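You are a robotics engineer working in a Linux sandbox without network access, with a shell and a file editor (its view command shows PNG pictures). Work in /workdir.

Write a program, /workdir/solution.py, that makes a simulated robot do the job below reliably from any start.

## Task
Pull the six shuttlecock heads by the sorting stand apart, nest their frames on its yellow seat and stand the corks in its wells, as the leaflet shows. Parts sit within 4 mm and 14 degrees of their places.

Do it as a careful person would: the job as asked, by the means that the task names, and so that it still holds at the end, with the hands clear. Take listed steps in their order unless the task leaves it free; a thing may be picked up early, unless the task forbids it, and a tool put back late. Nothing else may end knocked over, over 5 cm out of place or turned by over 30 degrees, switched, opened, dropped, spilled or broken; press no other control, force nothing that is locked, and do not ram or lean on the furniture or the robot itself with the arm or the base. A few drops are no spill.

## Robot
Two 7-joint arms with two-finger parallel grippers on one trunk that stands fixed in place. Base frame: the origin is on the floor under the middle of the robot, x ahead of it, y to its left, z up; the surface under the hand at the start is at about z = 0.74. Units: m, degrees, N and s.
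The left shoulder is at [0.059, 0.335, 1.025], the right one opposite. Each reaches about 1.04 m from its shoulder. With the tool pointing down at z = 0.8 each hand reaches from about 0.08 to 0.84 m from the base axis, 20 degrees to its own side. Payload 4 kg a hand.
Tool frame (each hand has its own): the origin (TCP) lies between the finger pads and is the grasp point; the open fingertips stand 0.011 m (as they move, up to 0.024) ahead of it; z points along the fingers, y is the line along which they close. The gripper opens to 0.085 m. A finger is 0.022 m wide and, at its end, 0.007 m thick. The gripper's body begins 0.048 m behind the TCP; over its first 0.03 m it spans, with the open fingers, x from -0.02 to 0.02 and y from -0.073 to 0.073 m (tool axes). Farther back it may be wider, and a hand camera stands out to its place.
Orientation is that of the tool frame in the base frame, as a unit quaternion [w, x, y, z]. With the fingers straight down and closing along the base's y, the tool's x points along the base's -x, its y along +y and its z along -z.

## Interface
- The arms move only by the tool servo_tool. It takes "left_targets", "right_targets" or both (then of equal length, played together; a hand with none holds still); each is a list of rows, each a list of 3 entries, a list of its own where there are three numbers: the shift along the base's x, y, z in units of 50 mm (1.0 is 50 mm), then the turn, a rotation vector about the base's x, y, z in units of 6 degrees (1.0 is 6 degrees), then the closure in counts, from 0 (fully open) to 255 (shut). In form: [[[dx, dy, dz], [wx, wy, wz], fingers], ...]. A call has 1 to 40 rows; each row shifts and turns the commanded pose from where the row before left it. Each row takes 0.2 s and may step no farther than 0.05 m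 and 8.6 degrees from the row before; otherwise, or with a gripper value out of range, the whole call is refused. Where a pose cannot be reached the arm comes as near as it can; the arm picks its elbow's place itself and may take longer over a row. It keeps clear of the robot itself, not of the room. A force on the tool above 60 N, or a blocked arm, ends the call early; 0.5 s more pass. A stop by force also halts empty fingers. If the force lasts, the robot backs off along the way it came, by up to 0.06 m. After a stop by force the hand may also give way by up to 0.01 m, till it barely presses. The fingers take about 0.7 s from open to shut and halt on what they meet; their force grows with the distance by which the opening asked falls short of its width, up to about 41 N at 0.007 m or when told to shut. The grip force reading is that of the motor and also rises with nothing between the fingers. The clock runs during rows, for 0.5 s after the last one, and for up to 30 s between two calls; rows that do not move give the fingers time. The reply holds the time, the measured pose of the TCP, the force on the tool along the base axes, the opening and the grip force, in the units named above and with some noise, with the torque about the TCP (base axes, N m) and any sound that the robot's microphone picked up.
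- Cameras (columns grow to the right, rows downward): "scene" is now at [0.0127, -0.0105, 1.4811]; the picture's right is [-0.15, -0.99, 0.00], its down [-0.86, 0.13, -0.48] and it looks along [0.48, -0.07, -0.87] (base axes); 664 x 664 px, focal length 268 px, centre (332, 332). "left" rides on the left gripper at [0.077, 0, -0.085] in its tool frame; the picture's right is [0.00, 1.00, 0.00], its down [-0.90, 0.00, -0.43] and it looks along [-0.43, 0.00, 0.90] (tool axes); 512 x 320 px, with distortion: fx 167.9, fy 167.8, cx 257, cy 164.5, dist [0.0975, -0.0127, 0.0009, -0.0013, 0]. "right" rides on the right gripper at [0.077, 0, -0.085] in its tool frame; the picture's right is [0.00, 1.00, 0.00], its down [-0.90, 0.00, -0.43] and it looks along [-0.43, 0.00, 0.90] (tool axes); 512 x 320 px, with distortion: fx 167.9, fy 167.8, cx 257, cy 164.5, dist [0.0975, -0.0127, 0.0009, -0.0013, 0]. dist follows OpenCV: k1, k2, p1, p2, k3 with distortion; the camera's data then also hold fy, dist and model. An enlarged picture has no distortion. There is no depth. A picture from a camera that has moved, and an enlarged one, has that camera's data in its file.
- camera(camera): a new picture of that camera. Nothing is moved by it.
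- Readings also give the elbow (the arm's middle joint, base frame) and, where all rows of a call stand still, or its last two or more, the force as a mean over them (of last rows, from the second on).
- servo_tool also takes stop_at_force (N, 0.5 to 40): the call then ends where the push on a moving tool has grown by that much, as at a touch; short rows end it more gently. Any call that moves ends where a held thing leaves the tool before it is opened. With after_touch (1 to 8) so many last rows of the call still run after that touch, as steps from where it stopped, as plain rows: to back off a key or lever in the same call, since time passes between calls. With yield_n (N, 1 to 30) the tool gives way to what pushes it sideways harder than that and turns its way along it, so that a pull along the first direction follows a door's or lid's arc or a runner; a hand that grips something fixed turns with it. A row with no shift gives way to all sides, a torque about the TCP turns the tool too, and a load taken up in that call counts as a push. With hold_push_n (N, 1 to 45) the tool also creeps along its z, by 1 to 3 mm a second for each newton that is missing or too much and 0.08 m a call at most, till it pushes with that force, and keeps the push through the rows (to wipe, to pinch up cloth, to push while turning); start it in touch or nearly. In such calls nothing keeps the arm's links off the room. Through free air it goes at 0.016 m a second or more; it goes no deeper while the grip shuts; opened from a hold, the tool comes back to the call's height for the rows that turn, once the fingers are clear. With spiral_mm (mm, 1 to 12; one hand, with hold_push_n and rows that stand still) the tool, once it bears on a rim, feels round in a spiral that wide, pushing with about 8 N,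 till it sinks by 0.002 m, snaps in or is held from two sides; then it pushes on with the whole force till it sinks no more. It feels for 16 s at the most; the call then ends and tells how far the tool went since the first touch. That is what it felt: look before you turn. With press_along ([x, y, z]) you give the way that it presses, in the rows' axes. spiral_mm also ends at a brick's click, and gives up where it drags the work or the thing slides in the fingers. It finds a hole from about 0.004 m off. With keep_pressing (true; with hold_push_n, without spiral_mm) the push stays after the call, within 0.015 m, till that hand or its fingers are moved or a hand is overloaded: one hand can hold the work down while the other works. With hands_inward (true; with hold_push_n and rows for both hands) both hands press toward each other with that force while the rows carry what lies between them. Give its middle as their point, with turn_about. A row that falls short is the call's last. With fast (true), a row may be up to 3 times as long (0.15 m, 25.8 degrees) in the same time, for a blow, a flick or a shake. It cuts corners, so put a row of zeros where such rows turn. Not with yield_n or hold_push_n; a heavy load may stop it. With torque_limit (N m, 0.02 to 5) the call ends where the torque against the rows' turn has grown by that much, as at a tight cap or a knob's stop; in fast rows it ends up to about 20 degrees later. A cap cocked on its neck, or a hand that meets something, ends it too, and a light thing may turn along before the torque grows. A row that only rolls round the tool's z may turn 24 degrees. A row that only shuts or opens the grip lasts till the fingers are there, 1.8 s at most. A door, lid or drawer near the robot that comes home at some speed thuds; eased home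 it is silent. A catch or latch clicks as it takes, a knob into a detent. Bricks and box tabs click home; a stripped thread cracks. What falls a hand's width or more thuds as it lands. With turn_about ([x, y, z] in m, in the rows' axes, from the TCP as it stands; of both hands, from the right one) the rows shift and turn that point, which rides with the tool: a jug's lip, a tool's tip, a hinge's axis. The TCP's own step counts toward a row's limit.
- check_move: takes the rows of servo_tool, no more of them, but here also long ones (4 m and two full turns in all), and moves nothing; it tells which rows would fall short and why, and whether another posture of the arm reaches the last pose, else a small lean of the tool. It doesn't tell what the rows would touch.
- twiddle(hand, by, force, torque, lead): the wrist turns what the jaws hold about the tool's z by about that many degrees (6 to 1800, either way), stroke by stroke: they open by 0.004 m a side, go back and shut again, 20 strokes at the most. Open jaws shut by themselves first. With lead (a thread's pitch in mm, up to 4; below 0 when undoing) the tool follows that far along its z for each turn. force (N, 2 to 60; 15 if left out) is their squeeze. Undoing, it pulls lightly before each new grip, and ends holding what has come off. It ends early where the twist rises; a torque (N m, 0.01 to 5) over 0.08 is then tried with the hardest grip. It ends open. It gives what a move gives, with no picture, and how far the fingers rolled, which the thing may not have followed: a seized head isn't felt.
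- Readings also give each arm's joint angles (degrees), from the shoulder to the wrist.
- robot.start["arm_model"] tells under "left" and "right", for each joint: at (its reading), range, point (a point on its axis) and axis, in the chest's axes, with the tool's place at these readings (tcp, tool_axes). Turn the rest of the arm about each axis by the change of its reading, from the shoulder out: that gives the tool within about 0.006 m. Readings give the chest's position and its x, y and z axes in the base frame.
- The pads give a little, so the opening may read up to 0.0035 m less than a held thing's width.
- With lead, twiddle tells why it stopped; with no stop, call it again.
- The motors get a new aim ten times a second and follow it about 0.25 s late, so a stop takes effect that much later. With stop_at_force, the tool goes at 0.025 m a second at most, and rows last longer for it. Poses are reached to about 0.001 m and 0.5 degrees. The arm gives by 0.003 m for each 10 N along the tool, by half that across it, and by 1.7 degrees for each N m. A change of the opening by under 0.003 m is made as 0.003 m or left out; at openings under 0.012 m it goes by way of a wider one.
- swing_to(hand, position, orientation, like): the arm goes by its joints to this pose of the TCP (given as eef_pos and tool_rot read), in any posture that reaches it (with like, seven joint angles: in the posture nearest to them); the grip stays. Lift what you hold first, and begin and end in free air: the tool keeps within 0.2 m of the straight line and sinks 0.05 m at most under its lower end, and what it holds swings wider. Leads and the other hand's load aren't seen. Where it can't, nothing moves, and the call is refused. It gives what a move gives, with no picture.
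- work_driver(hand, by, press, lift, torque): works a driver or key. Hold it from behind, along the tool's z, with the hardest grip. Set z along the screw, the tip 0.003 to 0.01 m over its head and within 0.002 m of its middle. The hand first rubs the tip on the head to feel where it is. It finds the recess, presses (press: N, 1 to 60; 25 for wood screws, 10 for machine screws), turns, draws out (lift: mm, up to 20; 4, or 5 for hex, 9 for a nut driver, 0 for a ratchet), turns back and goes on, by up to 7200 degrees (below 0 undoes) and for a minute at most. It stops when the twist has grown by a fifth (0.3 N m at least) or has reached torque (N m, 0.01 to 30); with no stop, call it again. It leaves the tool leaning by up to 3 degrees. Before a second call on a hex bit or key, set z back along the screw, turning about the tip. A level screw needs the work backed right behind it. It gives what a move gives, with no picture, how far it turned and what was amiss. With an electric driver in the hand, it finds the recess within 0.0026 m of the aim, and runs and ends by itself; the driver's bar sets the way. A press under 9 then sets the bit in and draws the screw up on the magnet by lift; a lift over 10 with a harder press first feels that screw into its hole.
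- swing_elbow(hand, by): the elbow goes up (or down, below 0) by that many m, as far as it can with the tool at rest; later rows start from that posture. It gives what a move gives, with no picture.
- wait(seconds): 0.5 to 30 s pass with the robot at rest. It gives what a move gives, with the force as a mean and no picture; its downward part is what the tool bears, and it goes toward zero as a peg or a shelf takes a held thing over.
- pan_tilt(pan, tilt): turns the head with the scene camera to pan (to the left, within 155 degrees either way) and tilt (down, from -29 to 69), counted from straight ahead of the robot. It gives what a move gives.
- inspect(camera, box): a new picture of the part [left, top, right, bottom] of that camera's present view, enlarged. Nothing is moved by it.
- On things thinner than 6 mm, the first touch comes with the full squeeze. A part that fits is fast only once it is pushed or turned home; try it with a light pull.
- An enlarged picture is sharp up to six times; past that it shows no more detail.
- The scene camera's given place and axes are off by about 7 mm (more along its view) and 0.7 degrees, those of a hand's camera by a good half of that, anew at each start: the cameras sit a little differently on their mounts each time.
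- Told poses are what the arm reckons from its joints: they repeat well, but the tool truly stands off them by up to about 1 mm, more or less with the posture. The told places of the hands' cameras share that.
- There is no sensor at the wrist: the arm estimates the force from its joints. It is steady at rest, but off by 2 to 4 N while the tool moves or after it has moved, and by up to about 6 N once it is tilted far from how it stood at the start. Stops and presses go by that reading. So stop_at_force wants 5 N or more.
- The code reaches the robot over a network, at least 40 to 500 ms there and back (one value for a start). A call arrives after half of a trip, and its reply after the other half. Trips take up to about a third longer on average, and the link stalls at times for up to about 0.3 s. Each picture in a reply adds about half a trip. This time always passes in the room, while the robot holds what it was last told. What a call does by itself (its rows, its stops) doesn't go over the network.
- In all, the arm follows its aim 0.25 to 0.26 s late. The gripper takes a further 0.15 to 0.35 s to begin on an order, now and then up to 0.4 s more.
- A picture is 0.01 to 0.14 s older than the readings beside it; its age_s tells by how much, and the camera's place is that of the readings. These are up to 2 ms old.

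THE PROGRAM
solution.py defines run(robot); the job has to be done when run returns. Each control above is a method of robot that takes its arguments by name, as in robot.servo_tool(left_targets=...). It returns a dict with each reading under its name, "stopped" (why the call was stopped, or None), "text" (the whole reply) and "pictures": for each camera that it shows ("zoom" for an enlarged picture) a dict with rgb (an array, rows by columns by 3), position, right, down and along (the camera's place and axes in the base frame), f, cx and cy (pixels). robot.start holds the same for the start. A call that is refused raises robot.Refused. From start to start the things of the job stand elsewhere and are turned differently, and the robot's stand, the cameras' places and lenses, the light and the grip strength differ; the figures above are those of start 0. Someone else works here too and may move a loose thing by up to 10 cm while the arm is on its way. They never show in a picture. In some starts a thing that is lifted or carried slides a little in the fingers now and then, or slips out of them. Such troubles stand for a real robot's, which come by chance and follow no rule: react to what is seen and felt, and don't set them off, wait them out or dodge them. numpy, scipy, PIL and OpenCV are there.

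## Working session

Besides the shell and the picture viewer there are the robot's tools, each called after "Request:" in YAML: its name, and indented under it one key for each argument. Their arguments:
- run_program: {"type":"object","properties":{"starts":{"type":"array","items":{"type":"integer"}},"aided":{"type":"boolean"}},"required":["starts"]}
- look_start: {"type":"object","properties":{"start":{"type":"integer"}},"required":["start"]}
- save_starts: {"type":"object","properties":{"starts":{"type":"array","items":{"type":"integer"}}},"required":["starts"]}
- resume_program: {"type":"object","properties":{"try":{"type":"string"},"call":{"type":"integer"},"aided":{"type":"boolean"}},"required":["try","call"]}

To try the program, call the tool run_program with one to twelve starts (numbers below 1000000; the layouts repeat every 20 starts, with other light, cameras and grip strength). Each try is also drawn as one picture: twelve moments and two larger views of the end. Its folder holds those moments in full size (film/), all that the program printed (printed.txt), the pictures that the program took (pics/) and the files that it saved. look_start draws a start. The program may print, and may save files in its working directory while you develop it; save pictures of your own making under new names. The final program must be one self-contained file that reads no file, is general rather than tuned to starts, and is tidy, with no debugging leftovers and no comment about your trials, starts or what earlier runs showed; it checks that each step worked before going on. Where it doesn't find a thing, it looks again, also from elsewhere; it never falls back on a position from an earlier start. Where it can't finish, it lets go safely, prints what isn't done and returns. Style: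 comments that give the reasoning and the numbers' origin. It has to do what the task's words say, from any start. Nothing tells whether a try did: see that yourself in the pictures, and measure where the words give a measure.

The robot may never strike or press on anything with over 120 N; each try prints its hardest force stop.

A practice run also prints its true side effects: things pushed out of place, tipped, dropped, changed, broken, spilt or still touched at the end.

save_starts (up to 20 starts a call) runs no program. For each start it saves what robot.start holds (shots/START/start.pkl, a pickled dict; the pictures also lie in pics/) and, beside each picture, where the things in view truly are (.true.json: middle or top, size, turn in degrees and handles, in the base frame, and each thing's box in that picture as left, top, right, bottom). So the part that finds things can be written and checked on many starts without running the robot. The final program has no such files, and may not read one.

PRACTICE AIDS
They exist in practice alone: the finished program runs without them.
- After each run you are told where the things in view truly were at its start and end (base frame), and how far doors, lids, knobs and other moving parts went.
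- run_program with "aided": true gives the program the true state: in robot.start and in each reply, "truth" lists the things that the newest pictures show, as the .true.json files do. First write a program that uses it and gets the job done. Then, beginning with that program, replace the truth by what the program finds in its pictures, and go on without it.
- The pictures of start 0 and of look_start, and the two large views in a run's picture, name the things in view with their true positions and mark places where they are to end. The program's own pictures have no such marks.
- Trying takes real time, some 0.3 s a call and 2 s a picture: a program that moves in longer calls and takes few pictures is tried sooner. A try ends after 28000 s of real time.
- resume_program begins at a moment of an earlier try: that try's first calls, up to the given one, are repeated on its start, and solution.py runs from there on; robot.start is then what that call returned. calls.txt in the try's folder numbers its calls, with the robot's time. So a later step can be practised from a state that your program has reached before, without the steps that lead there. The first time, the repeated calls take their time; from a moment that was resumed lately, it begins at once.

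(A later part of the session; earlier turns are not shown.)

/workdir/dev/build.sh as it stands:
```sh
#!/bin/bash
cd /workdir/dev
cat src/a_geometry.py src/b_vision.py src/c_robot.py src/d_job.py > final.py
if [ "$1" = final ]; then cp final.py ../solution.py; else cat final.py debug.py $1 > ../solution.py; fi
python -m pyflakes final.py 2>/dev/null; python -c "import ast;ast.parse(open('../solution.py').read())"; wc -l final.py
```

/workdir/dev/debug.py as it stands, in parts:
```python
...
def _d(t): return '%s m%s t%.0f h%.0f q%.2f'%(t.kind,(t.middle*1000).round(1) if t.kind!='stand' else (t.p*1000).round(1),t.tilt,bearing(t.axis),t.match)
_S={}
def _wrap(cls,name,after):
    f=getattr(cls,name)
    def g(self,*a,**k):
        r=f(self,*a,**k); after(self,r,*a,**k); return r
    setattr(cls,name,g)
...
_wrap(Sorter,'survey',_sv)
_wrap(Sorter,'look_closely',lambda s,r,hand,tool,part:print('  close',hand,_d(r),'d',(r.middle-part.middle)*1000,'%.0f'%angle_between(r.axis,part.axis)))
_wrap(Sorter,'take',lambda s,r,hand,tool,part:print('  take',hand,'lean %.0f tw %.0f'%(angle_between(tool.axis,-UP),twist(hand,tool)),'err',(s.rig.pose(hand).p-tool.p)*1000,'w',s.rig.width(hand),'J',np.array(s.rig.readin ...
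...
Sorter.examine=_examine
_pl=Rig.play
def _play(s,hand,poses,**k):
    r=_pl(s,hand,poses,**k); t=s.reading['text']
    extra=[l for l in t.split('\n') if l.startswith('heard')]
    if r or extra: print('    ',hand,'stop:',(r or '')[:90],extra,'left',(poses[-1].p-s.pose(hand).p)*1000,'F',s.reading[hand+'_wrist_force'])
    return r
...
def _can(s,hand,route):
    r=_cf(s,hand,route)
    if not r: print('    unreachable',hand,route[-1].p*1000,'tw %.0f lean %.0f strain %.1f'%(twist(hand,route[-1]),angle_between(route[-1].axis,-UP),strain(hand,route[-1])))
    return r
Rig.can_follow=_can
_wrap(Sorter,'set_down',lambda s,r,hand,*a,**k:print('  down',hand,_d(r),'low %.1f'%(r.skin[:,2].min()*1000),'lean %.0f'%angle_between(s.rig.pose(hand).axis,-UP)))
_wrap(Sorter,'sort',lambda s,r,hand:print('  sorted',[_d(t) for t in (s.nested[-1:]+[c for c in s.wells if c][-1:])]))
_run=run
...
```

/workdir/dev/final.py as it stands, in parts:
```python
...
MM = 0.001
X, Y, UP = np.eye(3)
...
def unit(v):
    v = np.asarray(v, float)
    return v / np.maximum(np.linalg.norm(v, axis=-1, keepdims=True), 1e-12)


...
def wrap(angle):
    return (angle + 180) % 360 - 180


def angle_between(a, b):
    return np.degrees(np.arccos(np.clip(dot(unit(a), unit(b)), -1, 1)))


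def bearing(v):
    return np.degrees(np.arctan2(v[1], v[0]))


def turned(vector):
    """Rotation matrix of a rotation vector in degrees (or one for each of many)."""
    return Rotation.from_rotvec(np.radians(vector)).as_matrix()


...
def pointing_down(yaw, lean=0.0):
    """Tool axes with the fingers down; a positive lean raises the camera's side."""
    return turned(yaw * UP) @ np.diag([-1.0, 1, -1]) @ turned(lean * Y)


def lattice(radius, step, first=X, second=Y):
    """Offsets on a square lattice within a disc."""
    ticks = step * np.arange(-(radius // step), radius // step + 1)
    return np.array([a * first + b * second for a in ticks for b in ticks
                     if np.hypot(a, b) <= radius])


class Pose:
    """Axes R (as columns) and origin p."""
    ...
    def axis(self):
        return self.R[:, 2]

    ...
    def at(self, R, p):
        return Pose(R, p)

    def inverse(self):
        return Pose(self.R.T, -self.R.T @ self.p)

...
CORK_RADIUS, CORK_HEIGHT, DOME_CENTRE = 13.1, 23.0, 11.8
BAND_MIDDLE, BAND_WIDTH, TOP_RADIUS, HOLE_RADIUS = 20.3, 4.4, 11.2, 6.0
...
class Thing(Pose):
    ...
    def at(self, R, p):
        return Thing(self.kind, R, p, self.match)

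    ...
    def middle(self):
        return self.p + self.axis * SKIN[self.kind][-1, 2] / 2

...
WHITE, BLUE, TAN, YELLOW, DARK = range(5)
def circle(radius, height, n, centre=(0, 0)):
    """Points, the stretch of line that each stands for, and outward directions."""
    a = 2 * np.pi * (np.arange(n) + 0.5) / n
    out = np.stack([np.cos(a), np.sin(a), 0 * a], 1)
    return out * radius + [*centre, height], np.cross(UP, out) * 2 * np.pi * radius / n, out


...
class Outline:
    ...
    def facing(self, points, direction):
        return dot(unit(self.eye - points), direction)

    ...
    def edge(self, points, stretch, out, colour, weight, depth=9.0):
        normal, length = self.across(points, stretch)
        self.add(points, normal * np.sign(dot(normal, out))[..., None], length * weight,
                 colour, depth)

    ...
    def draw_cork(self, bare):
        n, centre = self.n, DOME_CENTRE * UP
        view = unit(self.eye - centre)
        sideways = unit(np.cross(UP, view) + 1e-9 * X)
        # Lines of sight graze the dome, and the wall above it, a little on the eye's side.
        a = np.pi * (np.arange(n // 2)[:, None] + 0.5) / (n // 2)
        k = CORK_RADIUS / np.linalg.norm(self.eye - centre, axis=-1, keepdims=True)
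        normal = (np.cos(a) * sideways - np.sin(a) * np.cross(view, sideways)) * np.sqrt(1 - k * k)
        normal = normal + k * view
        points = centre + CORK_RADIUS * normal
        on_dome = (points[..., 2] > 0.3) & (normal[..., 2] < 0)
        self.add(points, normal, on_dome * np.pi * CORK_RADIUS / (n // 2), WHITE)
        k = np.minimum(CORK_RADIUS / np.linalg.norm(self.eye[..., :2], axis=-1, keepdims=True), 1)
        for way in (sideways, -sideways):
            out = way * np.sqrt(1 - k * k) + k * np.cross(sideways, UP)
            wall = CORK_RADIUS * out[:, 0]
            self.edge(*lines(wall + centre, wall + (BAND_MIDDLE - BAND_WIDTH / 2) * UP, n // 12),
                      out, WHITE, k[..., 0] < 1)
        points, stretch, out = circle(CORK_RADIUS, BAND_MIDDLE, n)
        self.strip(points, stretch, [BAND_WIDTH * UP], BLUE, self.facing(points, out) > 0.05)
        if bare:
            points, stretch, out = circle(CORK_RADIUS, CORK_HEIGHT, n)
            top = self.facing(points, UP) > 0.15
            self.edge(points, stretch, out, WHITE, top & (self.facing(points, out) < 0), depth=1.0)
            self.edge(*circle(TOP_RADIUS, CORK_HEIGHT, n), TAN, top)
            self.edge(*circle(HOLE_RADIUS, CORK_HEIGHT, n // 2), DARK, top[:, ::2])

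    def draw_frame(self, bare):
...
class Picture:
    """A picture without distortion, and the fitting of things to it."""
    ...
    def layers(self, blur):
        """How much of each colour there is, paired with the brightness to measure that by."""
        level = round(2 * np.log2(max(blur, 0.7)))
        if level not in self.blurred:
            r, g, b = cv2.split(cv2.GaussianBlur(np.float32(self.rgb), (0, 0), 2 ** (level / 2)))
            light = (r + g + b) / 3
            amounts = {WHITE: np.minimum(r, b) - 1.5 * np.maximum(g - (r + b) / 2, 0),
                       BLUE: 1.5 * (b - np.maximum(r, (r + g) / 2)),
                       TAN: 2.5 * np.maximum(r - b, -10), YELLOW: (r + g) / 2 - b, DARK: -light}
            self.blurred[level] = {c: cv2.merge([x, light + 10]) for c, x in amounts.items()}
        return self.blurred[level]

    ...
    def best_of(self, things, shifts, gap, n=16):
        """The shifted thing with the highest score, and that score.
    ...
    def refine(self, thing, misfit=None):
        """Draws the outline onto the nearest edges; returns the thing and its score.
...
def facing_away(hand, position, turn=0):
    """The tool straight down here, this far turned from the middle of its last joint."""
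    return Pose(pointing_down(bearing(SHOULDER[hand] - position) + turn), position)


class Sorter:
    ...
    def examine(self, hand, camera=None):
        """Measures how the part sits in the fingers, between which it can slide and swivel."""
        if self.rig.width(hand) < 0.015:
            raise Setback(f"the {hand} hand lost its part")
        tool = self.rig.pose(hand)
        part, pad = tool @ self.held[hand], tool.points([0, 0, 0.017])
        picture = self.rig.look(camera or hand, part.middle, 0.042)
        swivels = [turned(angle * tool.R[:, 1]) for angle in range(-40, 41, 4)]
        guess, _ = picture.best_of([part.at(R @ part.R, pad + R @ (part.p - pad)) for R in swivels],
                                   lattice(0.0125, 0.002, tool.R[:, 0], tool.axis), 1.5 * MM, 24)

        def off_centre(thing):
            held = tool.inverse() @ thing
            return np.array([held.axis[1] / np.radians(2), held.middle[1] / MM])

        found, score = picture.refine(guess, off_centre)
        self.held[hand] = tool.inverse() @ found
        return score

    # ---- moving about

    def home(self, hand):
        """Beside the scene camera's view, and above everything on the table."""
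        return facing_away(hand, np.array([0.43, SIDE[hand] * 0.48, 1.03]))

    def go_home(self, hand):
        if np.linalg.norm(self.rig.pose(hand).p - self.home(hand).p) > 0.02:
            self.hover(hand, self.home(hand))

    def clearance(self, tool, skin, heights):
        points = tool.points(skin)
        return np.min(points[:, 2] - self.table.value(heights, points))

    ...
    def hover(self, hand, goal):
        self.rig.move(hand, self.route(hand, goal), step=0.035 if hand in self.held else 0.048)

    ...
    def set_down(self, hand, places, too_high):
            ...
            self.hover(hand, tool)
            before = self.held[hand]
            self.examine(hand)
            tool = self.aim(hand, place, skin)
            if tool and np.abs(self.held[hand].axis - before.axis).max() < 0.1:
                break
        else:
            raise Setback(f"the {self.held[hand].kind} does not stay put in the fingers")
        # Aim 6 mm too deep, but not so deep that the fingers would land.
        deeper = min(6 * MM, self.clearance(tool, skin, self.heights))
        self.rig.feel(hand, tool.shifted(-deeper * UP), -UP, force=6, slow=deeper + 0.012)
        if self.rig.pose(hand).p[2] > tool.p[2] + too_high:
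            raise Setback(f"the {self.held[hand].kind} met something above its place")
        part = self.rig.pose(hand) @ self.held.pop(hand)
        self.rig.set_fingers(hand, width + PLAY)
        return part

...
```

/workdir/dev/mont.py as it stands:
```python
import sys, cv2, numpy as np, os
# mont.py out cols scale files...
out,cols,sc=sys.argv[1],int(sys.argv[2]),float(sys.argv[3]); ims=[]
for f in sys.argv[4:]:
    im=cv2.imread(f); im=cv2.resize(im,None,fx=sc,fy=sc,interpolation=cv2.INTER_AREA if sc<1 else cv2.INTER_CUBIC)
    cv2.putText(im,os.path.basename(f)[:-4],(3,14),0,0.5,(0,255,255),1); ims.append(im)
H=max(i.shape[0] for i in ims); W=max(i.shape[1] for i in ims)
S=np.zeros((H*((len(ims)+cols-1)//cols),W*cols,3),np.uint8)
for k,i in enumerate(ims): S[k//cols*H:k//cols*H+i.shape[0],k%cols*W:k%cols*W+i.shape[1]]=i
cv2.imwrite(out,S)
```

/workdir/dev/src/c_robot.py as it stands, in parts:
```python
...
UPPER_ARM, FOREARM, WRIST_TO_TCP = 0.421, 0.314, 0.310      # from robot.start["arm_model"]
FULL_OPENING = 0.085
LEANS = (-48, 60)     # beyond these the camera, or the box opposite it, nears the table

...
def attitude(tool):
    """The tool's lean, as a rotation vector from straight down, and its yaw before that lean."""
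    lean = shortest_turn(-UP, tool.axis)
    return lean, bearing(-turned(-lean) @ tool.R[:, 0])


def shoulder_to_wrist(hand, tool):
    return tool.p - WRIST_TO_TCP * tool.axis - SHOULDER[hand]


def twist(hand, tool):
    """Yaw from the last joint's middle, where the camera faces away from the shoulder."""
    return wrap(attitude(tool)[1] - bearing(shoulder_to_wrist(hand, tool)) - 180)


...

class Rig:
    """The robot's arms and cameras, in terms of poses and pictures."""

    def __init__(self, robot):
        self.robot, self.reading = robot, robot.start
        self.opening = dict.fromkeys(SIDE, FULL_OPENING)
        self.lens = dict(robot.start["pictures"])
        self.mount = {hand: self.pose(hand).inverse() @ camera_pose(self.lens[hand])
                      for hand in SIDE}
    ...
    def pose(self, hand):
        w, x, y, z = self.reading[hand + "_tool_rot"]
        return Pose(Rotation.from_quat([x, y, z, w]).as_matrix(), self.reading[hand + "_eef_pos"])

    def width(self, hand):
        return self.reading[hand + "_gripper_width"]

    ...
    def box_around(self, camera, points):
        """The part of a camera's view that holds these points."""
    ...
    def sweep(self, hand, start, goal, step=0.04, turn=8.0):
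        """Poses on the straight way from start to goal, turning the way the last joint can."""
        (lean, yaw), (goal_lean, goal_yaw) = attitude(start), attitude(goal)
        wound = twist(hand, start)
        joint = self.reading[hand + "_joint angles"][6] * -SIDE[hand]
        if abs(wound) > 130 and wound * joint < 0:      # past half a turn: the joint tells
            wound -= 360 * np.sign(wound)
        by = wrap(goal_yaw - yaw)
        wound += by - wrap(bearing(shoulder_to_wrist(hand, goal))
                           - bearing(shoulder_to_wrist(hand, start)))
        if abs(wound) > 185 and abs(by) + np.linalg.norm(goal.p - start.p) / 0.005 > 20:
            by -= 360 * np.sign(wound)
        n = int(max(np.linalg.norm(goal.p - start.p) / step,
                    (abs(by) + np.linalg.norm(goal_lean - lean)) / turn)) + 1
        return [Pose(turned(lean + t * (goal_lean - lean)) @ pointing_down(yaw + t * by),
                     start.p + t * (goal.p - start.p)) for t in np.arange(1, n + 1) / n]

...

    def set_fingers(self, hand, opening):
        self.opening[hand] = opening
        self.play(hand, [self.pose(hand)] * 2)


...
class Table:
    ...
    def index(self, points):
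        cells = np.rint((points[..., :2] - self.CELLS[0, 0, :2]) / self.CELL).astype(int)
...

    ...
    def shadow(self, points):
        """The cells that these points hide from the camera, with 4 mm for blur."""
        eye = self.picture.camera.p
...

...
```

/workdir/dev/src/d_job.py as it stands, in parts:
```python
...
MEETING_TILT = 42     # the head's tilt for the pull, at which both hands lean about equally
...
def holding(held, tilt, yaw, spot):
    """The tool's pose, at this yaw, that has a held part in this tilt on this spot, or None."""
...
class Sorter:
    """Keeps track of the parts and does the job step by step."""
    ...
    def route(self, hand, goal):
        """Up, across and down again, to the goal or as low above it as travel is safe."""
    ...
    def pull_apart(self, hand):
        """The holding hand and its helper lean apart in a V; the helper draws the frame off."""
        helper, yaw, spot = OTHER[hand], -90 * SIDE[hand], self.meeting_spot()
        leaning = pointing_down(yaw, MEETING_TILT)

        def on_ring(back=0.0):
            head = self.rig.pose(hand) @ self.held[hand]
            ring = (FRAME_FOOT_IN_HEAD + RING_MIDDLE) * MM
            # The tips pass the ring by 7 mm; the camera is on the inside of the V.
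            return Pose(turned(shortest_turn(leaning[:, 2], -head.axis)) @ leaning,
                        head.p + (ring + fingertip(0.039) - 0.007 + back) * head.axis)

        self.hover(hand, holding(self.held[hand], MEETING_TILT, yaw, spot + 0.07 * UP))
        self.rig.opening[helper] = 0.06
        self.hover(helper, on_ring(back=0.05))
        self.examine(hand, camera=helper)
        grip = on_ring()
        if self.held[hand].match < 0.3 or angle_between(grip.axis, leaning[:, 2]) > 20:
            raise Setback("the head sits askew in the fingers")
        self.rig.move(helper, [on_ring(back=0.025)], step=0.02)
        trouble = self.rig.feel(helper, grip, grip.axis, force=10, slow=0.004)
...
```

```bash
cd /workdir/runs/011_start0; head -42 printed.txt | cut -c1-250; head -30 calls.txt | cut -c1-200; ls . pics | head -60
```

```text
t44 stand [469.4  22.3 748. ] 0.31 {'scene': (array([ 0.6, -1.4, -0.4]), array([  7.3,  -2. , -13.8])), 'left': (array([-0.3, -2.1,  4. ]), array([-3.9,  1.2,  0.2])), 'right': (array([-1.9, -0.1,  2.2]), array([-2.6, -0.4, -6.7]))}
t44 SURVEY 1 h82:0.76 h82:0.75 h82:0.77 h82:0.56 h82:0.67 h82:0.93 nested 0 wells 0
  close left head m[ 261.6 -100.7  755.8] t82 h-71 q0.80 d [ 2.4  1.  -0.7] 6
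  take left lean 0 tw 174 err [-0.6 -0.6 -0.1] w 0.0255 J [  80.   43.   24.  104.  -27.   38. -149.]
  exam left head d [ 0.  -0.9  0.8] ang 0.8 q0.67
     right stop:  ['heard: pop'] left [-0.5  0.4  0.4] F [-1.1, -0.5, 0.0]
  exam right frame d [ 0.  -0.3  1.4] ang 0.3 q0.63
     right stop: stopped in row 18 (right hand): the force on the tool changed by as much as was asked; the [] left [ 0.5  0.3 -5. ] F [-0.1, -1.2, 1.1]
     right stop: stopped in row 4 (right hand): the force on the tool changed by as much as was asked; the  [] left [-0.2  0.3 -5.3] F [-0.4, -1.5, 0.7]
  down right frame m[ 352.1 -102.3  759.3] t0 h16 q0.63 low 739.2 lean 1
  exam left cork d [-0.8  0.5  0.4] ang 3.0 q0.60
     left stop: stopped in row 17 (left hand): the force on the tool changed by as much as was asked; the  [] left [-0.2  0.1 -4.2] F [1.0, 0.9, 2.2]
     left stop: stopped in row 4 (left hand): the force on the tool changed by as much as was asked; the c [] left [-0.3  0.2 -4.2] F [1.7, 0.2, 2.5]
  down left cork m[352.3 233.8 752.4] t79 h-120 q0.60 low 739.4 lean 7
t104 SURVEY 2 h82:0.77 h82:0.74 h82:0.77 h82:0.67 h82:0.93 f0:0.60 c79:0.66 nested 0 wells 0
  close right cork m[351.7 234.  753.2] t80 h-119 q0.95 d [-0.6  0.3  0.2] 1
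  take right lean 44 tw -3 err [-0.3 -0.4 -0.3] w 0.0255 J [  88.   55.   36.  116. -149.   36.  130.]
    unreachable right [329.4 221.9 772.1] tw 99 lean 36 strain 0.2
  exam right cork d [-2.3  0.1  3.9] ang 0.8 q0.38
     right stop: stopped in row 19 (right hand): the force on the tool changed by as much as was asked; the [] left [-0.   0.  -4.1] F [-1.1, -0.7, -1.0]
     right stop: stopped in row 4 (right hand): the force on the tool changed by as much as was asked; the  [] left [-0.1  0.  -4.1] F [-0.8, -0.7, 0.3]
  down right cork m[340.1 222.  749.6] t0 h-81 q0.38 low 738.1 lean 35
t137 SURVEY 3 h82:0.76 h82:0.74 h82:0.77 h82:0.67 h82:0.93 f0:0.58 c0:0.86 nested 0 wells 0
    unreachable right [337.9  12.1 769.4] tw 75 lean 0 strain 0.2
    unreachable right [336.2  14.4 769.1] tw 68 lean 10 strain 0.1
    unreachable right [339.5   9.8 769.1] tw 82 lean 10 strain 0.3
    unreachable right [334.6  16.6 768.4] tw 62 lean 20 strain 0.0
  close left head m[348.3  -0.7 755.6] t82 h-54 q0.84 d [ 0.5  0.8 -0. ] 0
  take left lean 0 tw 175 err [ 0.5 -0.3 -0.7] w 0.0255 J [  73.   43.   36.  112.  -41.   38. -137.]
  exam left head d [8.2 0.4 5.1] ang 10.0 q0.58
     right stop:  ['heard: pop'] left [-0.3  0.4 -0.2] F [0.5, -1.2, -1.3]
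  exam right frame d [ 6.8  0.3 -5.8] ang 8.9 q0.78
  exam right frame d [-0.6 -0.1  0.2] ang 0.1 q0.77
     right stop: stopped in row 19 (right hand): the force on the tool changed by as much as was asked; the [] left [ 0.3  0.1 -4.5] F [-0.3, 0.1, 0.6]
     right stop: stopped in row 4 (right hand): the force on the tool changed by as much as was asked; the  [] left [-0.1  0.  -4.5] F [0.3, 0.8, 1.6]
  down right frame m[316.2 -30.  758.5] t0 h-174 q0.77 low 738.4 lean 9
  exam left cork d [-8.9  0.1 -1.4] ang 7.8 q0.57
  exam left cork d [ 0.2 -0.   0.2] ang 1.6 q0.61
     left stop: stopped in row 18 (left hand): the force on the tool changed by as much as was asked; the  [] left [ 0.1 -0.1 -3.5] F [0.1, -0.3, 1.4]
     left stop: stopped in row 3 (left hand): the force on the tool changed by as much as was asked; the c [] left [-0.   0.1 -3.5] F [-0.6, -0.5, 0.5]
  down left cork m[388.  113.9 752.4] t79 h-120 q0.61 low 739.4 lean 6
t201 SURVEY 4 h82:0.76 h82:0.74 h82:0.76 h82:0.93 f0:0.59 c0:0.87 f0:0.50 c79:0.82 nested 0 wells 0
1 5.8 s servo_tool
2 11.9 s servo_tool
3 13.2 s pan_tilt
4 13.3 s camera
5 14.0 s inspect
6 14.5 s inspect
7 18.7 s servo_tool
8 18.9 s inspect
9 25.1 s servo_tool
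10 25.3 s inspect
11 30.3 s servo_tool
12 34.8 s servo_tool
13 35.0 s inspect
14 40.6 s servo_tool
15 40.8 s inspect
16 43.9 s servo_tool
17 44.1 s inspect
18 44.5 s inspect
19 45.1 s inspect
20 45.6 s inspect
21 46.1 s inspect
22 46.8 s inspect
23 47.5 s check_move
24 51.3 s servo_tool
25 51.6 s inspect
26 52.1 s check_move
27 53.6 s servo_tool
28 56.9 s servo_tool
29 58.6 s servo_tool
30 61.8 s servo_tool
.:
calls.txt
film
film.png
map01.png
map02.png
map03.png
map04.png
map05.png
pics
printed.txt
solution.py

pics:
000_left.json
000_left.png
000_right.json
000_right.png
000_scene.json
000_scene.png
006_scene.json
006_scene.png
007_zoom.json
007_zoom.png
008_zoom.json
008_zoom.png
011_zoom.json
011_zoom.png
014_zoom.json
014_zoom.png
018_zoom.json
018_zoom.png
021_zoom.json
021_zoom.png
023_zoom.json
023_zoom.png
024_zoom.json
024_zoom.png
025_zoom.json
025_zoom.png
026_zoom.json
026_zoom.png
028_zoom.json
028_zoom.png
029_zoom.json
029_zoom.png
033_zoom.json
033_zoom.png
042_zoom.json
042_zoom.png
052_zoom.json
052_zoom.png
061_zoom.json
061_zoom.png
068_zoom.json
068_zoom.png
072_zoom.json
072_zoom.png
081_zoom.json
081_zoom.png
```

```bash
cd /workdir/runs/011_start0; ls -l --time-style=full-iso pics/*.png map*.png printed.txt film.png solution.py | awk '{print $7,$9}' | cut -c1-8,19- | tr '\n' ';' | cut -c1-1500; echo; nproc; cd pics; ls *zoom.png | tr '\n' ' '; python ../../../dev/mont.py /workdir/dev/m.png 3 1 $(ls *zoom.png | sed -n '13,40p' | while read f; do python -c "
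import cv2,sys
im=cv2.imread('$f')
if im.shape[0]==320: print('$f')"; done | head -15)
```

```text
00:00:00 film.png;03:32:35 map01.png;03:33:38 map02.png;03:34:08 map03.png;03:35:18 map04.png;03:35:43 map05.png;00:00:00 pics/000_left.png;00:00:00 pics/000_right.png;00:00:00 pics/000_scene.png;00:00:00 pics/006_scene.png;00:00:00 pics/007_zoom.png;00:00:00 pics/008_zoom.png;00:00:00 pics/011_zoom.png;00:00:00 pics/014_zoom.png;00:00:00 pics/018_zoom.png;00:00:00 pics/021_zoom.png;00:00:00 pics/023_zoom.png;00:00:00 pics/024_zoom.png;00:00:00 pics/025_zoom.png;00:00:00 pics/026_zoom.png;00:00:00 pics/028_zoom.png;00:00:00 pics/029_zoom.png;00:00:00 pics/033_zoom.png;00:00:00 pics/042_zoom.png;00:00:00 pics/052_zoom.png;00:00:00 pics/061_zoom.png;00:00:00 pics/068_zoom.png;00:00:00 pics/072_zoom.png;00:00:00 pics/081_zoom.png;00:00:00 pics/088_zoom.png;00:00:00 pics/089_zoom.png;00:00:00 pics/096_zoom.png;00:00:00 pics/105_zoom.png;00:00:00 pics/115_zoom.png;00:00:00 pics/117_zoom.png;00:00:00 pics/125_zoom.png;00:00:00 pics/127_zoom.png;00:00:00 pics/133_zoom.png;00:00:00 pics/137_zoom.png;00:00:00 pics/144_zoom.png;00:00:00 pics/150_zoom.png;00:00:00 pics/151_zoom.png;00:00:00 pics/154_zoom.png;00:00:00 pics/169_zoom.png;03:36:26 printed.txt;03:31:57 solution.py;

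2
007_zoom.png 008_zoom.png 011_zoom.png 014_zoom.png 018_zoom.png 021_zoom.png 023_zoom.png 024_zoom.png 025_zoom.png 026_zoom.png 028_zoom.png 029_zoom.png 033_zoom.png 042_zoom.png 052_zoom.png 061_zoom.png 068_zoom.png 072_zoom.png 081_zoom.png 088_zoom.png 089_zoom.png 096_zoom.png 105_zoom.png 115_zoom.png 117_zoom.png 125_zoom.png 127_zoom.png 133_zoom.png 137_zoom.png 144_zoom.png 150_zoom.png 151_zoom.png 154_zoom.png 169_zoom.png Exception ignored on flushing sys.stdout:
BrokenPipeError: [Errno 32] Broken pipe
```

View /workdir/dev/m.png

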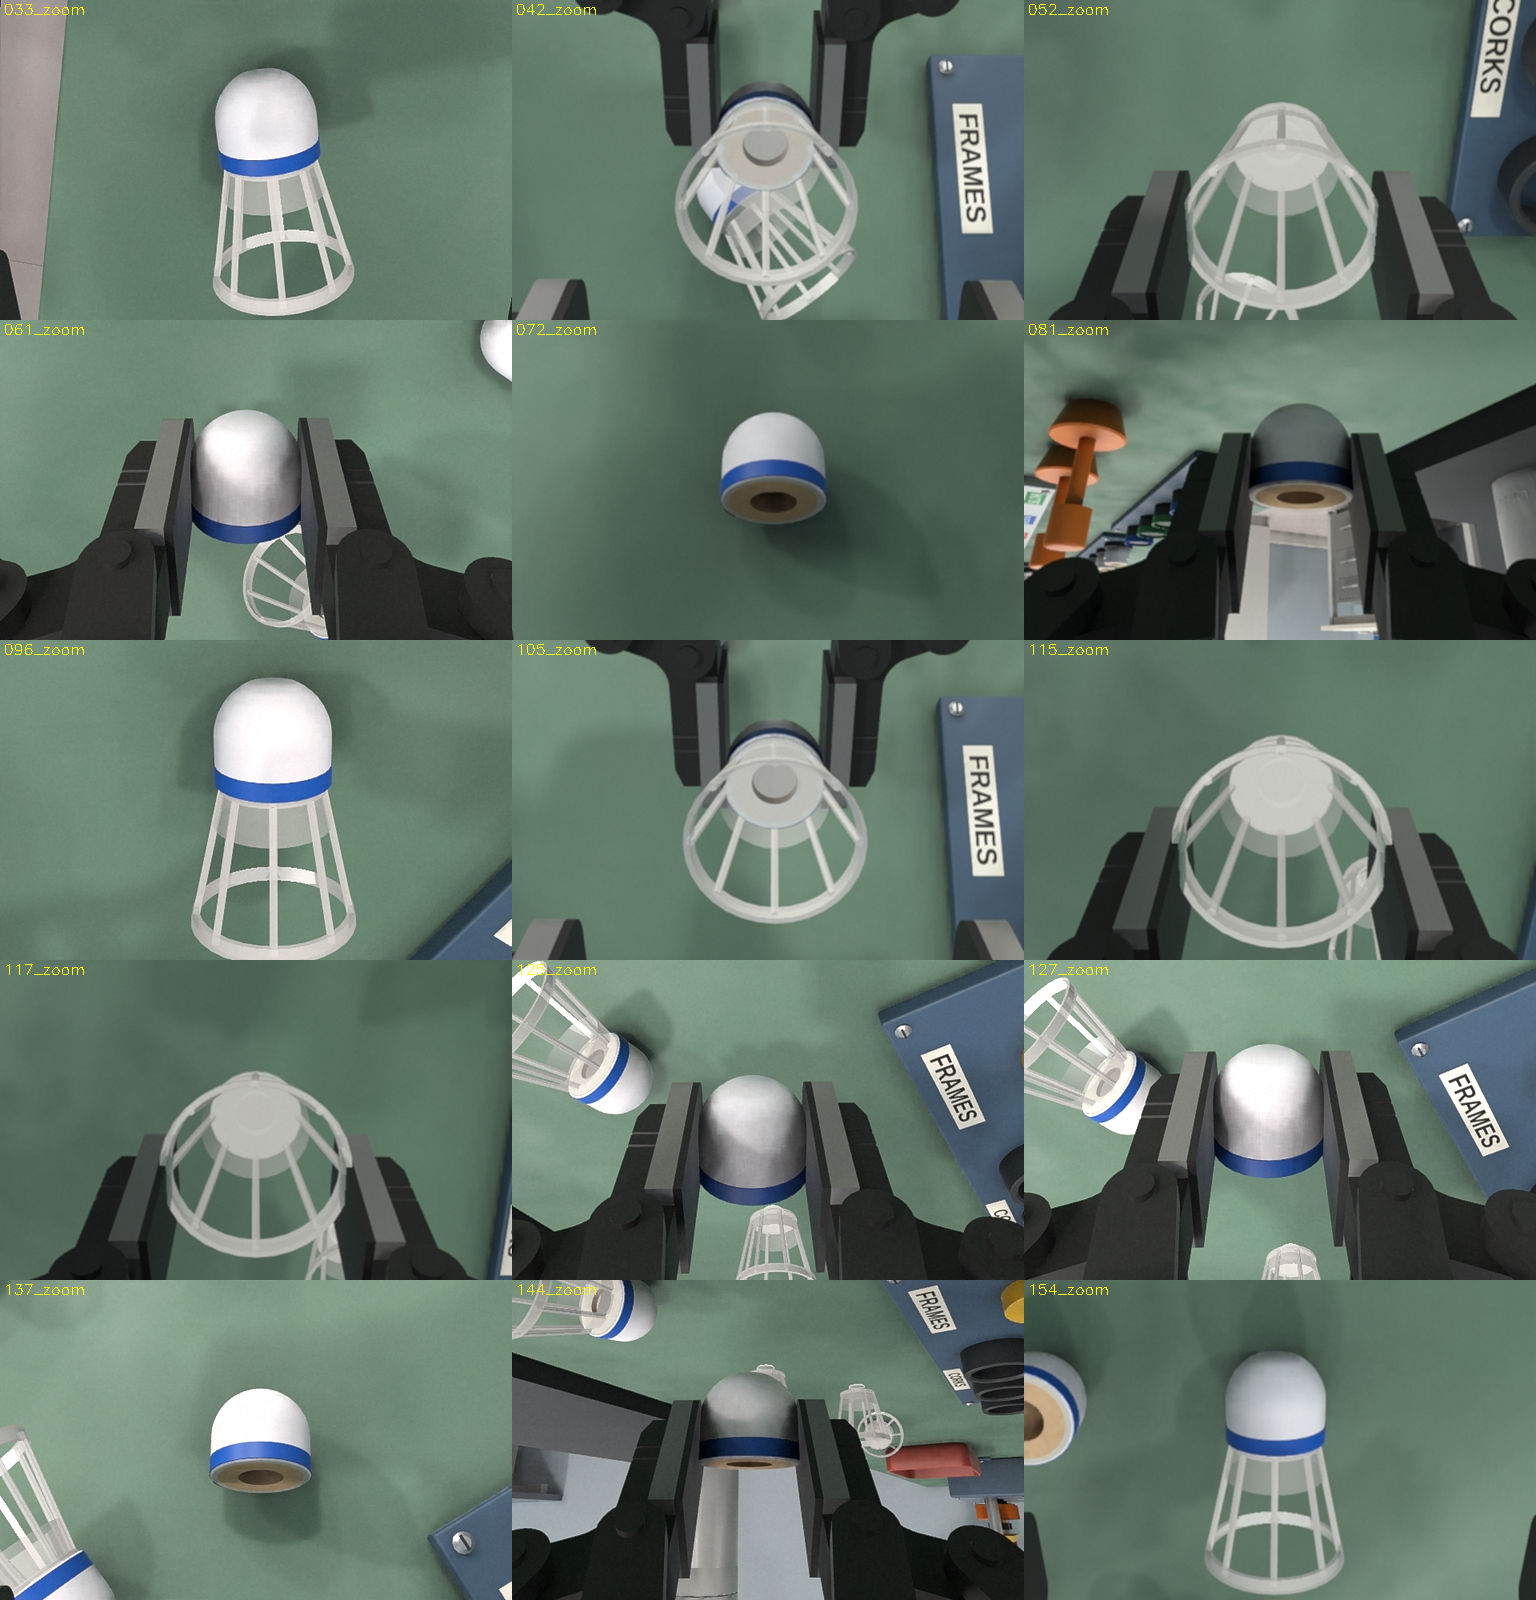

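```bash
cd /workdir/dev; python - <<'EOF'
s=open('src/b_vision.py').read()
s=s.replace('''            amounts = {WHITE: np.minimum(r, b) - 1.5 * np.maximum(g - (r + b) / 2, 0),
''','''            # White is weighed so that the green table counts as none, whether lit or in shadow.
            amounts = {WHITE: np.maximum(0.8 * np.minimum(r, b)
                                         - 2.4 * np.maximum(g - (r + b) / 2, 0), 0),
''')
s=s.replace('''        if bare:
            points, stretch, out = circle(CORK_RADIUS, CORK_HEIGHT, n)
            top = self.facing(points, UP) > 0.15
            self.edge(points, stretch, out, WHITE, top & (self.facing(points, out) < 0), depth=1.0)
            self.edge(*circle(TOP_RADIUS, CORK_HEIGHT, n), TAN, top)
            self.edge(*circle(HOLE_RADIUS, CORK_HEIGHT, n // 2), DARK, top[:, ::2])
''','''        # Under a frame the top shows only from well above, and too pale to be tan.
        points, stretch, out = circle(CORK_RADIUS, CORK_HEIGHT, n)
        top = self.facing(points, UP) > (0.15 if bare else 0.6)
        self.edge(points, stretch, out, WHITE, top & (self.facing(points, out) < 0), depth=1.0)
        self.edge(*circle(HOLE_RADIUS, CORK_HEIGHT, n // 2), DARK, top[:, ::2])
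        self.edge(*circle(TOP_RADIUS, CORK_HEIGHT, n), TAN, top & bare)
''')
open('src/b_vision.py','w').write(s)

s=open('src/c_robot.py').read()
a=s.index('def twist(hand'); b=s.index('class Rig')
s=s[:a]+'''def posture(hand, tool):
    """The arm's stretch and its wrist's three angles (swing, bend, twist) with the elbow up.

    All three are zero where the tool continues the forearm, with the camera on top.
    """
    span = shoulder_to_wrist(hand, tool)
    stretch, along = np.linalg.norm(span), unit(span)
    foot = np.clip((UPPER_ARM ** 2 - FOREARM ** 2 + stretch ** 2) / (2 * stretch), 0, UPPER_ARM)
    elbow = foot * along + np.sqrt(UPPER_ARM ** 2 - foot ** 2) * unit(UP - along * along[2])
    forearm, elbow_axis = unit(span - elbow), unit(np.cross(UP, along))
    hinge = unit(np.cross(forearm, tool.axis))
    swing = bearing([hinge @ elbow_axis, np.cross(elbow_axis, hinge) @ forearm])
    twist = bearing([-hinge @ tool.R[:, 1], -hinge @ tool.R[:, 0]])
    return stretch, swing, angle_between(forearm, tool.axis), twist


def strain(hand, tool):
    """How near a pose is to the arm's limits: under 1 is easy, infinite is out of bounds.

    The bounds are the elbow's and the wrist's ranges less a margin. A wrist that is nearly
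    straight or swung far round may flip over, and then runs into its stops.
    """
    stretch, swing, bend, twist = posture(hand, tool)
    if not (0.28 < stretch < 0.71 and abs(swing) < 70 and 20 < bend < 112):
        return np.inf
    return np.sum(np.array([(stretch - 0.5) / 0.18, swing / 55, (bend - 68) / 40, twist / 160]) ** 4)


'''+s[b:]
s=s.replace('''        wound = twist(hand, start)
''','''        wound = posture(hand, start)[3]
''')
s=s.replace('''        if abs(wound) > 185 and''','''        wound += wrap(posture(hand, goal)[3] - wound)
        if abs(wound) > 185 and''')
s=s.replace('''    def set_fingers(self''','''    def untangle(self, hand, pose):
        """Brings a wrist that has flipped over back, by the joints, at a pose in free air."""
        joints = self.reading[hand + "_joint angles"]
        if abs(joints[4]) > 80 or joints[5] < 0:
            x, y, z, w = Rotation.from_matrix(pose.R).as_quat()
            self.reading = self.robot.swing_to(hand=hand, position=pose.p.tolist(),
                                               orientation=[w, x, y, z], like=HOME_JOINTS)

    def set_fingers(self''')
s=s.replace('''FULL_OPENING = 0.085
''','''HOME_JOINTS = [-21, 17, 0, 95, 0, 68, 0]                    # elbow up, over the home position
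FULL_OPENING = 0.085
''')
open('src/c_robot.py','w').write(s)

s=open('src/d_job.py').read()
a=s.index('        swivels = [turned'); b=s.index('    # ---- moving about')
s=s[:a]+'''        swivels = [turned(angle * tool.R[:, 1]) for angle in range(-40, 41, 4)]
        guess, _ = picture.best_of([part.at(R @ part.R, pad + R @ (part.p - pad)) for R in swivels],
                                   lattice(0.0125, 0.002, tool.R[:, 0], tool.axis), 1.5 * MM, 24)

        def off_centre(thing):
            held = tool.inverse() @ thing
            return np.array([held.axis[1] / np.radians(2), held.middle[1] / MM])

        def off_expected(thing):
            return np.concatenate([off_centre(thing), (thing.middle - part.middle) / MM,
                                   (thing.axis - part.axis) / np.radians(3)])

        # It is taken to have slid only if that fits clearly better than its staying put.
        (stayed, score), (slid, slid_score) = (picture.refine(part, off_expected),
                                               picture.refine(guess, off_centre))
        self.held[hand] = tool.inverse() @ (slid if slid_score > score + 15 else stayed)
        return max(score, slid_score)

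'''+s[b:]
s=s.replace('''            self.hover(hand, self.home(hand))
''','''            self.hover(hand, self.home(hand))
            self.rig.untangle(hand, self.home(hand))
''')
s=s.replace('''        # Aim 6 mm too deep, but not so deep that the fingers would land.
        deeper = min(6 * MM, self.clearance(tool, skin, self.heights))
''','''        # Aim too deep, but not so deep that the fingers would land.
        deeper = min(12 * MM, self.clearance(tool, skin, self.heights))
''').replace("slow=deeper + 0.012","slow=deeper + 0.01")
open('src/d_job.py','w').write(s)
EOF
./build.sh; cat > tk.py <<'EOF'
exec(open('final.py').read())
np.set_printoptions(precision=2,suppress=True)
def tw(hand,tool): return wrap(attitude(tool)[1]-bearing(shoulder_to_wrist(hand,tool))-180)
def show(n,h,t): print(n,h,np.array(posture(h,t)),'%.0f'%tw(h,t),'%.1f'%strain(h,t))
show('[80,43,24,104,-27,38,-149]','left',Pose(pointing_down(-71),[0.256,-0.084,0.769]))
show('[88,55,36,116,-149,36,130]','right',Pose(pointing_down(-119,44),[0.343,0.218,0.767]))
show('[87,56,44,107,-4,43,-111]','left',Pose(pointing_down(60,-36),[0.38,0.10,0.767]))
show('home','left',facing_away('left',np.array([0.43,0.48,1.03])))
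for x in(0.35,0.42,0.5):
  for back in(0,15,25):
    for n,h,l in(('A','left',-40),('B','right',42)):
        R=turned(back*Y)@pointing_down(-90,l); c=np.array([x,0,0.83]); show(f'{n} {x} {back}',h,Pose(R,c-R[:,2]*(0.016 if n=='A' else 0.06)))
EOF
python tk.py
```

```text
1356 final.py
[80,43,24,104,-27,38,-149] left [   0.47    0.     34.92 -173.82] 174 1.9
[88,55,36,116,-149,36,130] right [   0.41 -176.     28.9   178.5 ] -3 inf
[87,56,44,107,-4,43,-111] left [ 0.46 39.75 53.02 28.28] -60 0.3
home left [ 0.51 -0.   72.53  0.  ] 0 0.0
A 0.35 0 left [  0.32 -92.09  36.2  -26.78] 113 inf
B 0.35 0 right [   0.31   82.79   40.24 -148.58] 73 inf
A 0.35 15 left [  0.38 -68.55  46.23 -55.31] 115 2.7
B 0.35 15 right [   0.38   63.4    51.07 -123.06] 71 2.4
A 0.35 25 left [  0.42 -60.38  54.82 -67.48] 117 1.5
B 0.35 25 right [   0.42   56.66   59.54 -111.7 ] 68 1.4
A 0.42 0 left [  0.39 -77.65  38.43 -40.02] 109 inf
B 0.42 0 right [   0.38   71.98   43.15 -137.92] 76 inf
A 0.42 15 left [  0.45 -59.72  51.16 -64.6 ] 112 1.5
B 0.42 15 right [   0.45   56.83   56.   -115.12] 73 1.4
A 0.42 25 left [  0.48 -53.92  60.7  -75.49] 114 1.0
B 0.42 25 right [   0.49   51.86   65.35 -104.47] 70 1.0
A 0.5 0 left [  0.46 -64.99  43.02 -52.91] 106 2.1
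B 0.5 0 right [   0.46   62.38   47.8  -127.14] 79 2.1
A 0.5 15 left [  0.52 -52.35  58.03 -73.83] 109 0.9
B 0.5 15 right [   0.52   51.18   62.63 -106.73] 75 0.9
A 0.5 25 left [  0.56 -48.67  68.56 -83.9 ] 112 0.7
B 0.5 25 right [  0.57  47.91  73.   -96.44] 71 0.7
```

```bash
cd /workdir/dev; python - <<'EOF'
s=open('src/c_robot.py').read()
s=s.replace("twist = bearing([-hinge @ tool.R[:, 1], -hinge @ tool.R[:, 0]])","twist = bearing([-hinge @ tool.R[:, 1], hinge @ tool.R[:, 0]])")
open('src/c_robot.py','w').write(s)
s=open('src/d_job.py').read()
s=s.replace('''        leaning = pointing_down(yaw, MEETING_TILT)
''','''        # The whole V tips away from the robot, which keeps both wrists well bent.
        tipped = Pose(turned(22 * Y), spot + 0.07 * UP)
        leaning = tipped.R @ pointing_down(yaw, MEETING_TILT)
''').replace("self.hover(hand, holding(self.held[hand], MEETING_TILT, yaw, spot + 0.07 * UP))","self.hover(hand, tipped @ holding(self.held[hand], MEETING_TILT, yaw, np.zeros(3)))")
open('src/d_job.py','w').write(s)

s=open('debug.py').read()
a=s.index("_wrap(Sorter,'look_closely'"); b=s.index("_pl=Rig.play")
s=s[:a]+'''def _lo(self,camera,points):
    reply=self.robot.inspect(camera=camera,box=self.box_around(camera,points)); _S['truth']=reply.get('truth'); _S['shot']=reply['pictures']['zoom']; _S['cam']=camera
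    return Picture(reply['pictures']['zoom'],self.correction[camera])
Rig.look_over=_lo
def _true(t):
    T=_S.get('truth')
    if not T: return ''
    k='cork' if t.kind=='cork' else 'frame'; c=t.p+t.axis*{'cork':0.0115,'frame':0.02,'head':0.038}[t.kind]
    T=[x for x in T if x['name']=='used '+k]
    if not T: return 'TRUE none'
    x=min(T,key=lambda x:np.linalg.norm(np.array(x['centre'])-c)); e=(c-x['centre'])*1000; dt=t.tilt-x.get('tilt',0)
    return ('TRUE' if np.abs(e).max()<2 and abs(dt)<4 else 'TRUE!!')+' e%s dt%.0f'%(e,dt)
def _dump(s,what,**k):
    _S['k']=_S.get('k',0)+1; pk=lambda t:(getattr(t,'kind',None),t.R,t.p)
    _pk.dump(dict(shot=_S['shot'],cam=_S['cam'],corr=pk(s.rig.correction[_S['cam']]),truth=_S['truth'],**{a:pk(b) for a,b in k.items()}),open('%s%03d.pkl'%(what,_S['k']),'wb')); return '#%d'%_S['k']
def _J(s,hand): return 'J%s P%s'%(np.array(s.rig.reading[hand+'_joint angles']).round().astype(int),(np.array(posture(hand,s.rig.pose(hand)))*[100,1,1,1]).round().astype(int))
_wrap(Sorter,'look_closely',lambda s,r,hand,tool,part:print('  close',hand,_d(r),'d',(r.middle-part.middle)*1000,'%.0f'%angle_between(r.axis,part.axis),_true(r)))
_wrap(Sorter,'take',lambda s,r,hand,tool,part:print('  take',hand,'lean %.0f'%(angle_between(tool.axis,-UP)),'w',s.rig.width(hand),_J(s,hand)))
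_ex=Sorter.examine
def _examine(s,hand,camera=None):
    b=s.held.get(hand); r=_ex(s,hand,camera); a=s.held[hand]
    print('  exam',hand,a.kind,'d',(a.middle-b.middle)*1000,'ang %.1f q%.2f'%(angle_between(a.axis,b.axis),a.match),_true(s.rig.pose(hand)@a),_dump(s,'exam',tool=s.rig.pose(hand),held=b),_J(s,hand),_J(s,camera) if camera else ''); return r
Sorter.examine=_examine
_ut=Rig.untangle
def _untangle(s,hand,pose):
    j=s.reading[hand+'_joint angles']
    if abs(j[4])>40 or j[5]<30: print('   HOME posture',hand,j)
    _ut(s,hand,pose)
Rig.untangle=_untangle
'''+s[b:]
s=s.replace("'tw %.0f lean %.0f strain %.1f'%(twist(hand,route[-1]),","np.array(posture(hand,route[-1])),'lean %.0f strain %.1f'%(")
s=s.replace("    if r or extra: print('    ',hand,'stop:',(r or '')[:90]","    if 'changed by as much' in (r or ''): _S.setdefault('stops',[]).append(round(float((poses[-1].p-s.pose(hand).p)[2]*1000),1))\n    elif r or extra: print('    ',hand,'stop:',(r or '')[:120]")
s=s.replace("'lean %.0f'%angle_between(s.rig.pose(hand).axis,-UP)))\n_wrap(Sorter,'sort'","'lean %.0f'%angle_between(s.rig.pose(hand).axis,-UP),_S.pop('stops',None)))\n_wrap(Sorter,'sort'")
s=s.replace("""print('  sorted',[_d(t) for t in (s.nested[-1:]+[c for c in s.wells if c][-1:])]))""","""(lambda t:print('  sorted',_d(t),_true(t),_dump(s,'sort',part=t)))((s.nested+[c for c in s.wells if c])[-1]))""")
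open('debug.py','w').write(s)
EOF
./build.sh; python tk.py | head -5
```

```text
1358 final.py
[80,43,24,104,-27,38,-149] left [  0.47   0.    34.92 173.82] 174 1.9
[88,55,36,116,-149,36,130] right [   0.41 -176.     28.9  -178.5 ] -3 inf
[87,56,44,107,-4,43,-111] left [  0.46  39.75  53.02 -28.28] -60 0.3
home left [ 0.51 -0.   72.53 -0.  ] 0 0.0
A 0.35 0 left [  0.32 -92.09  36.2   26.78] 113 inf
```

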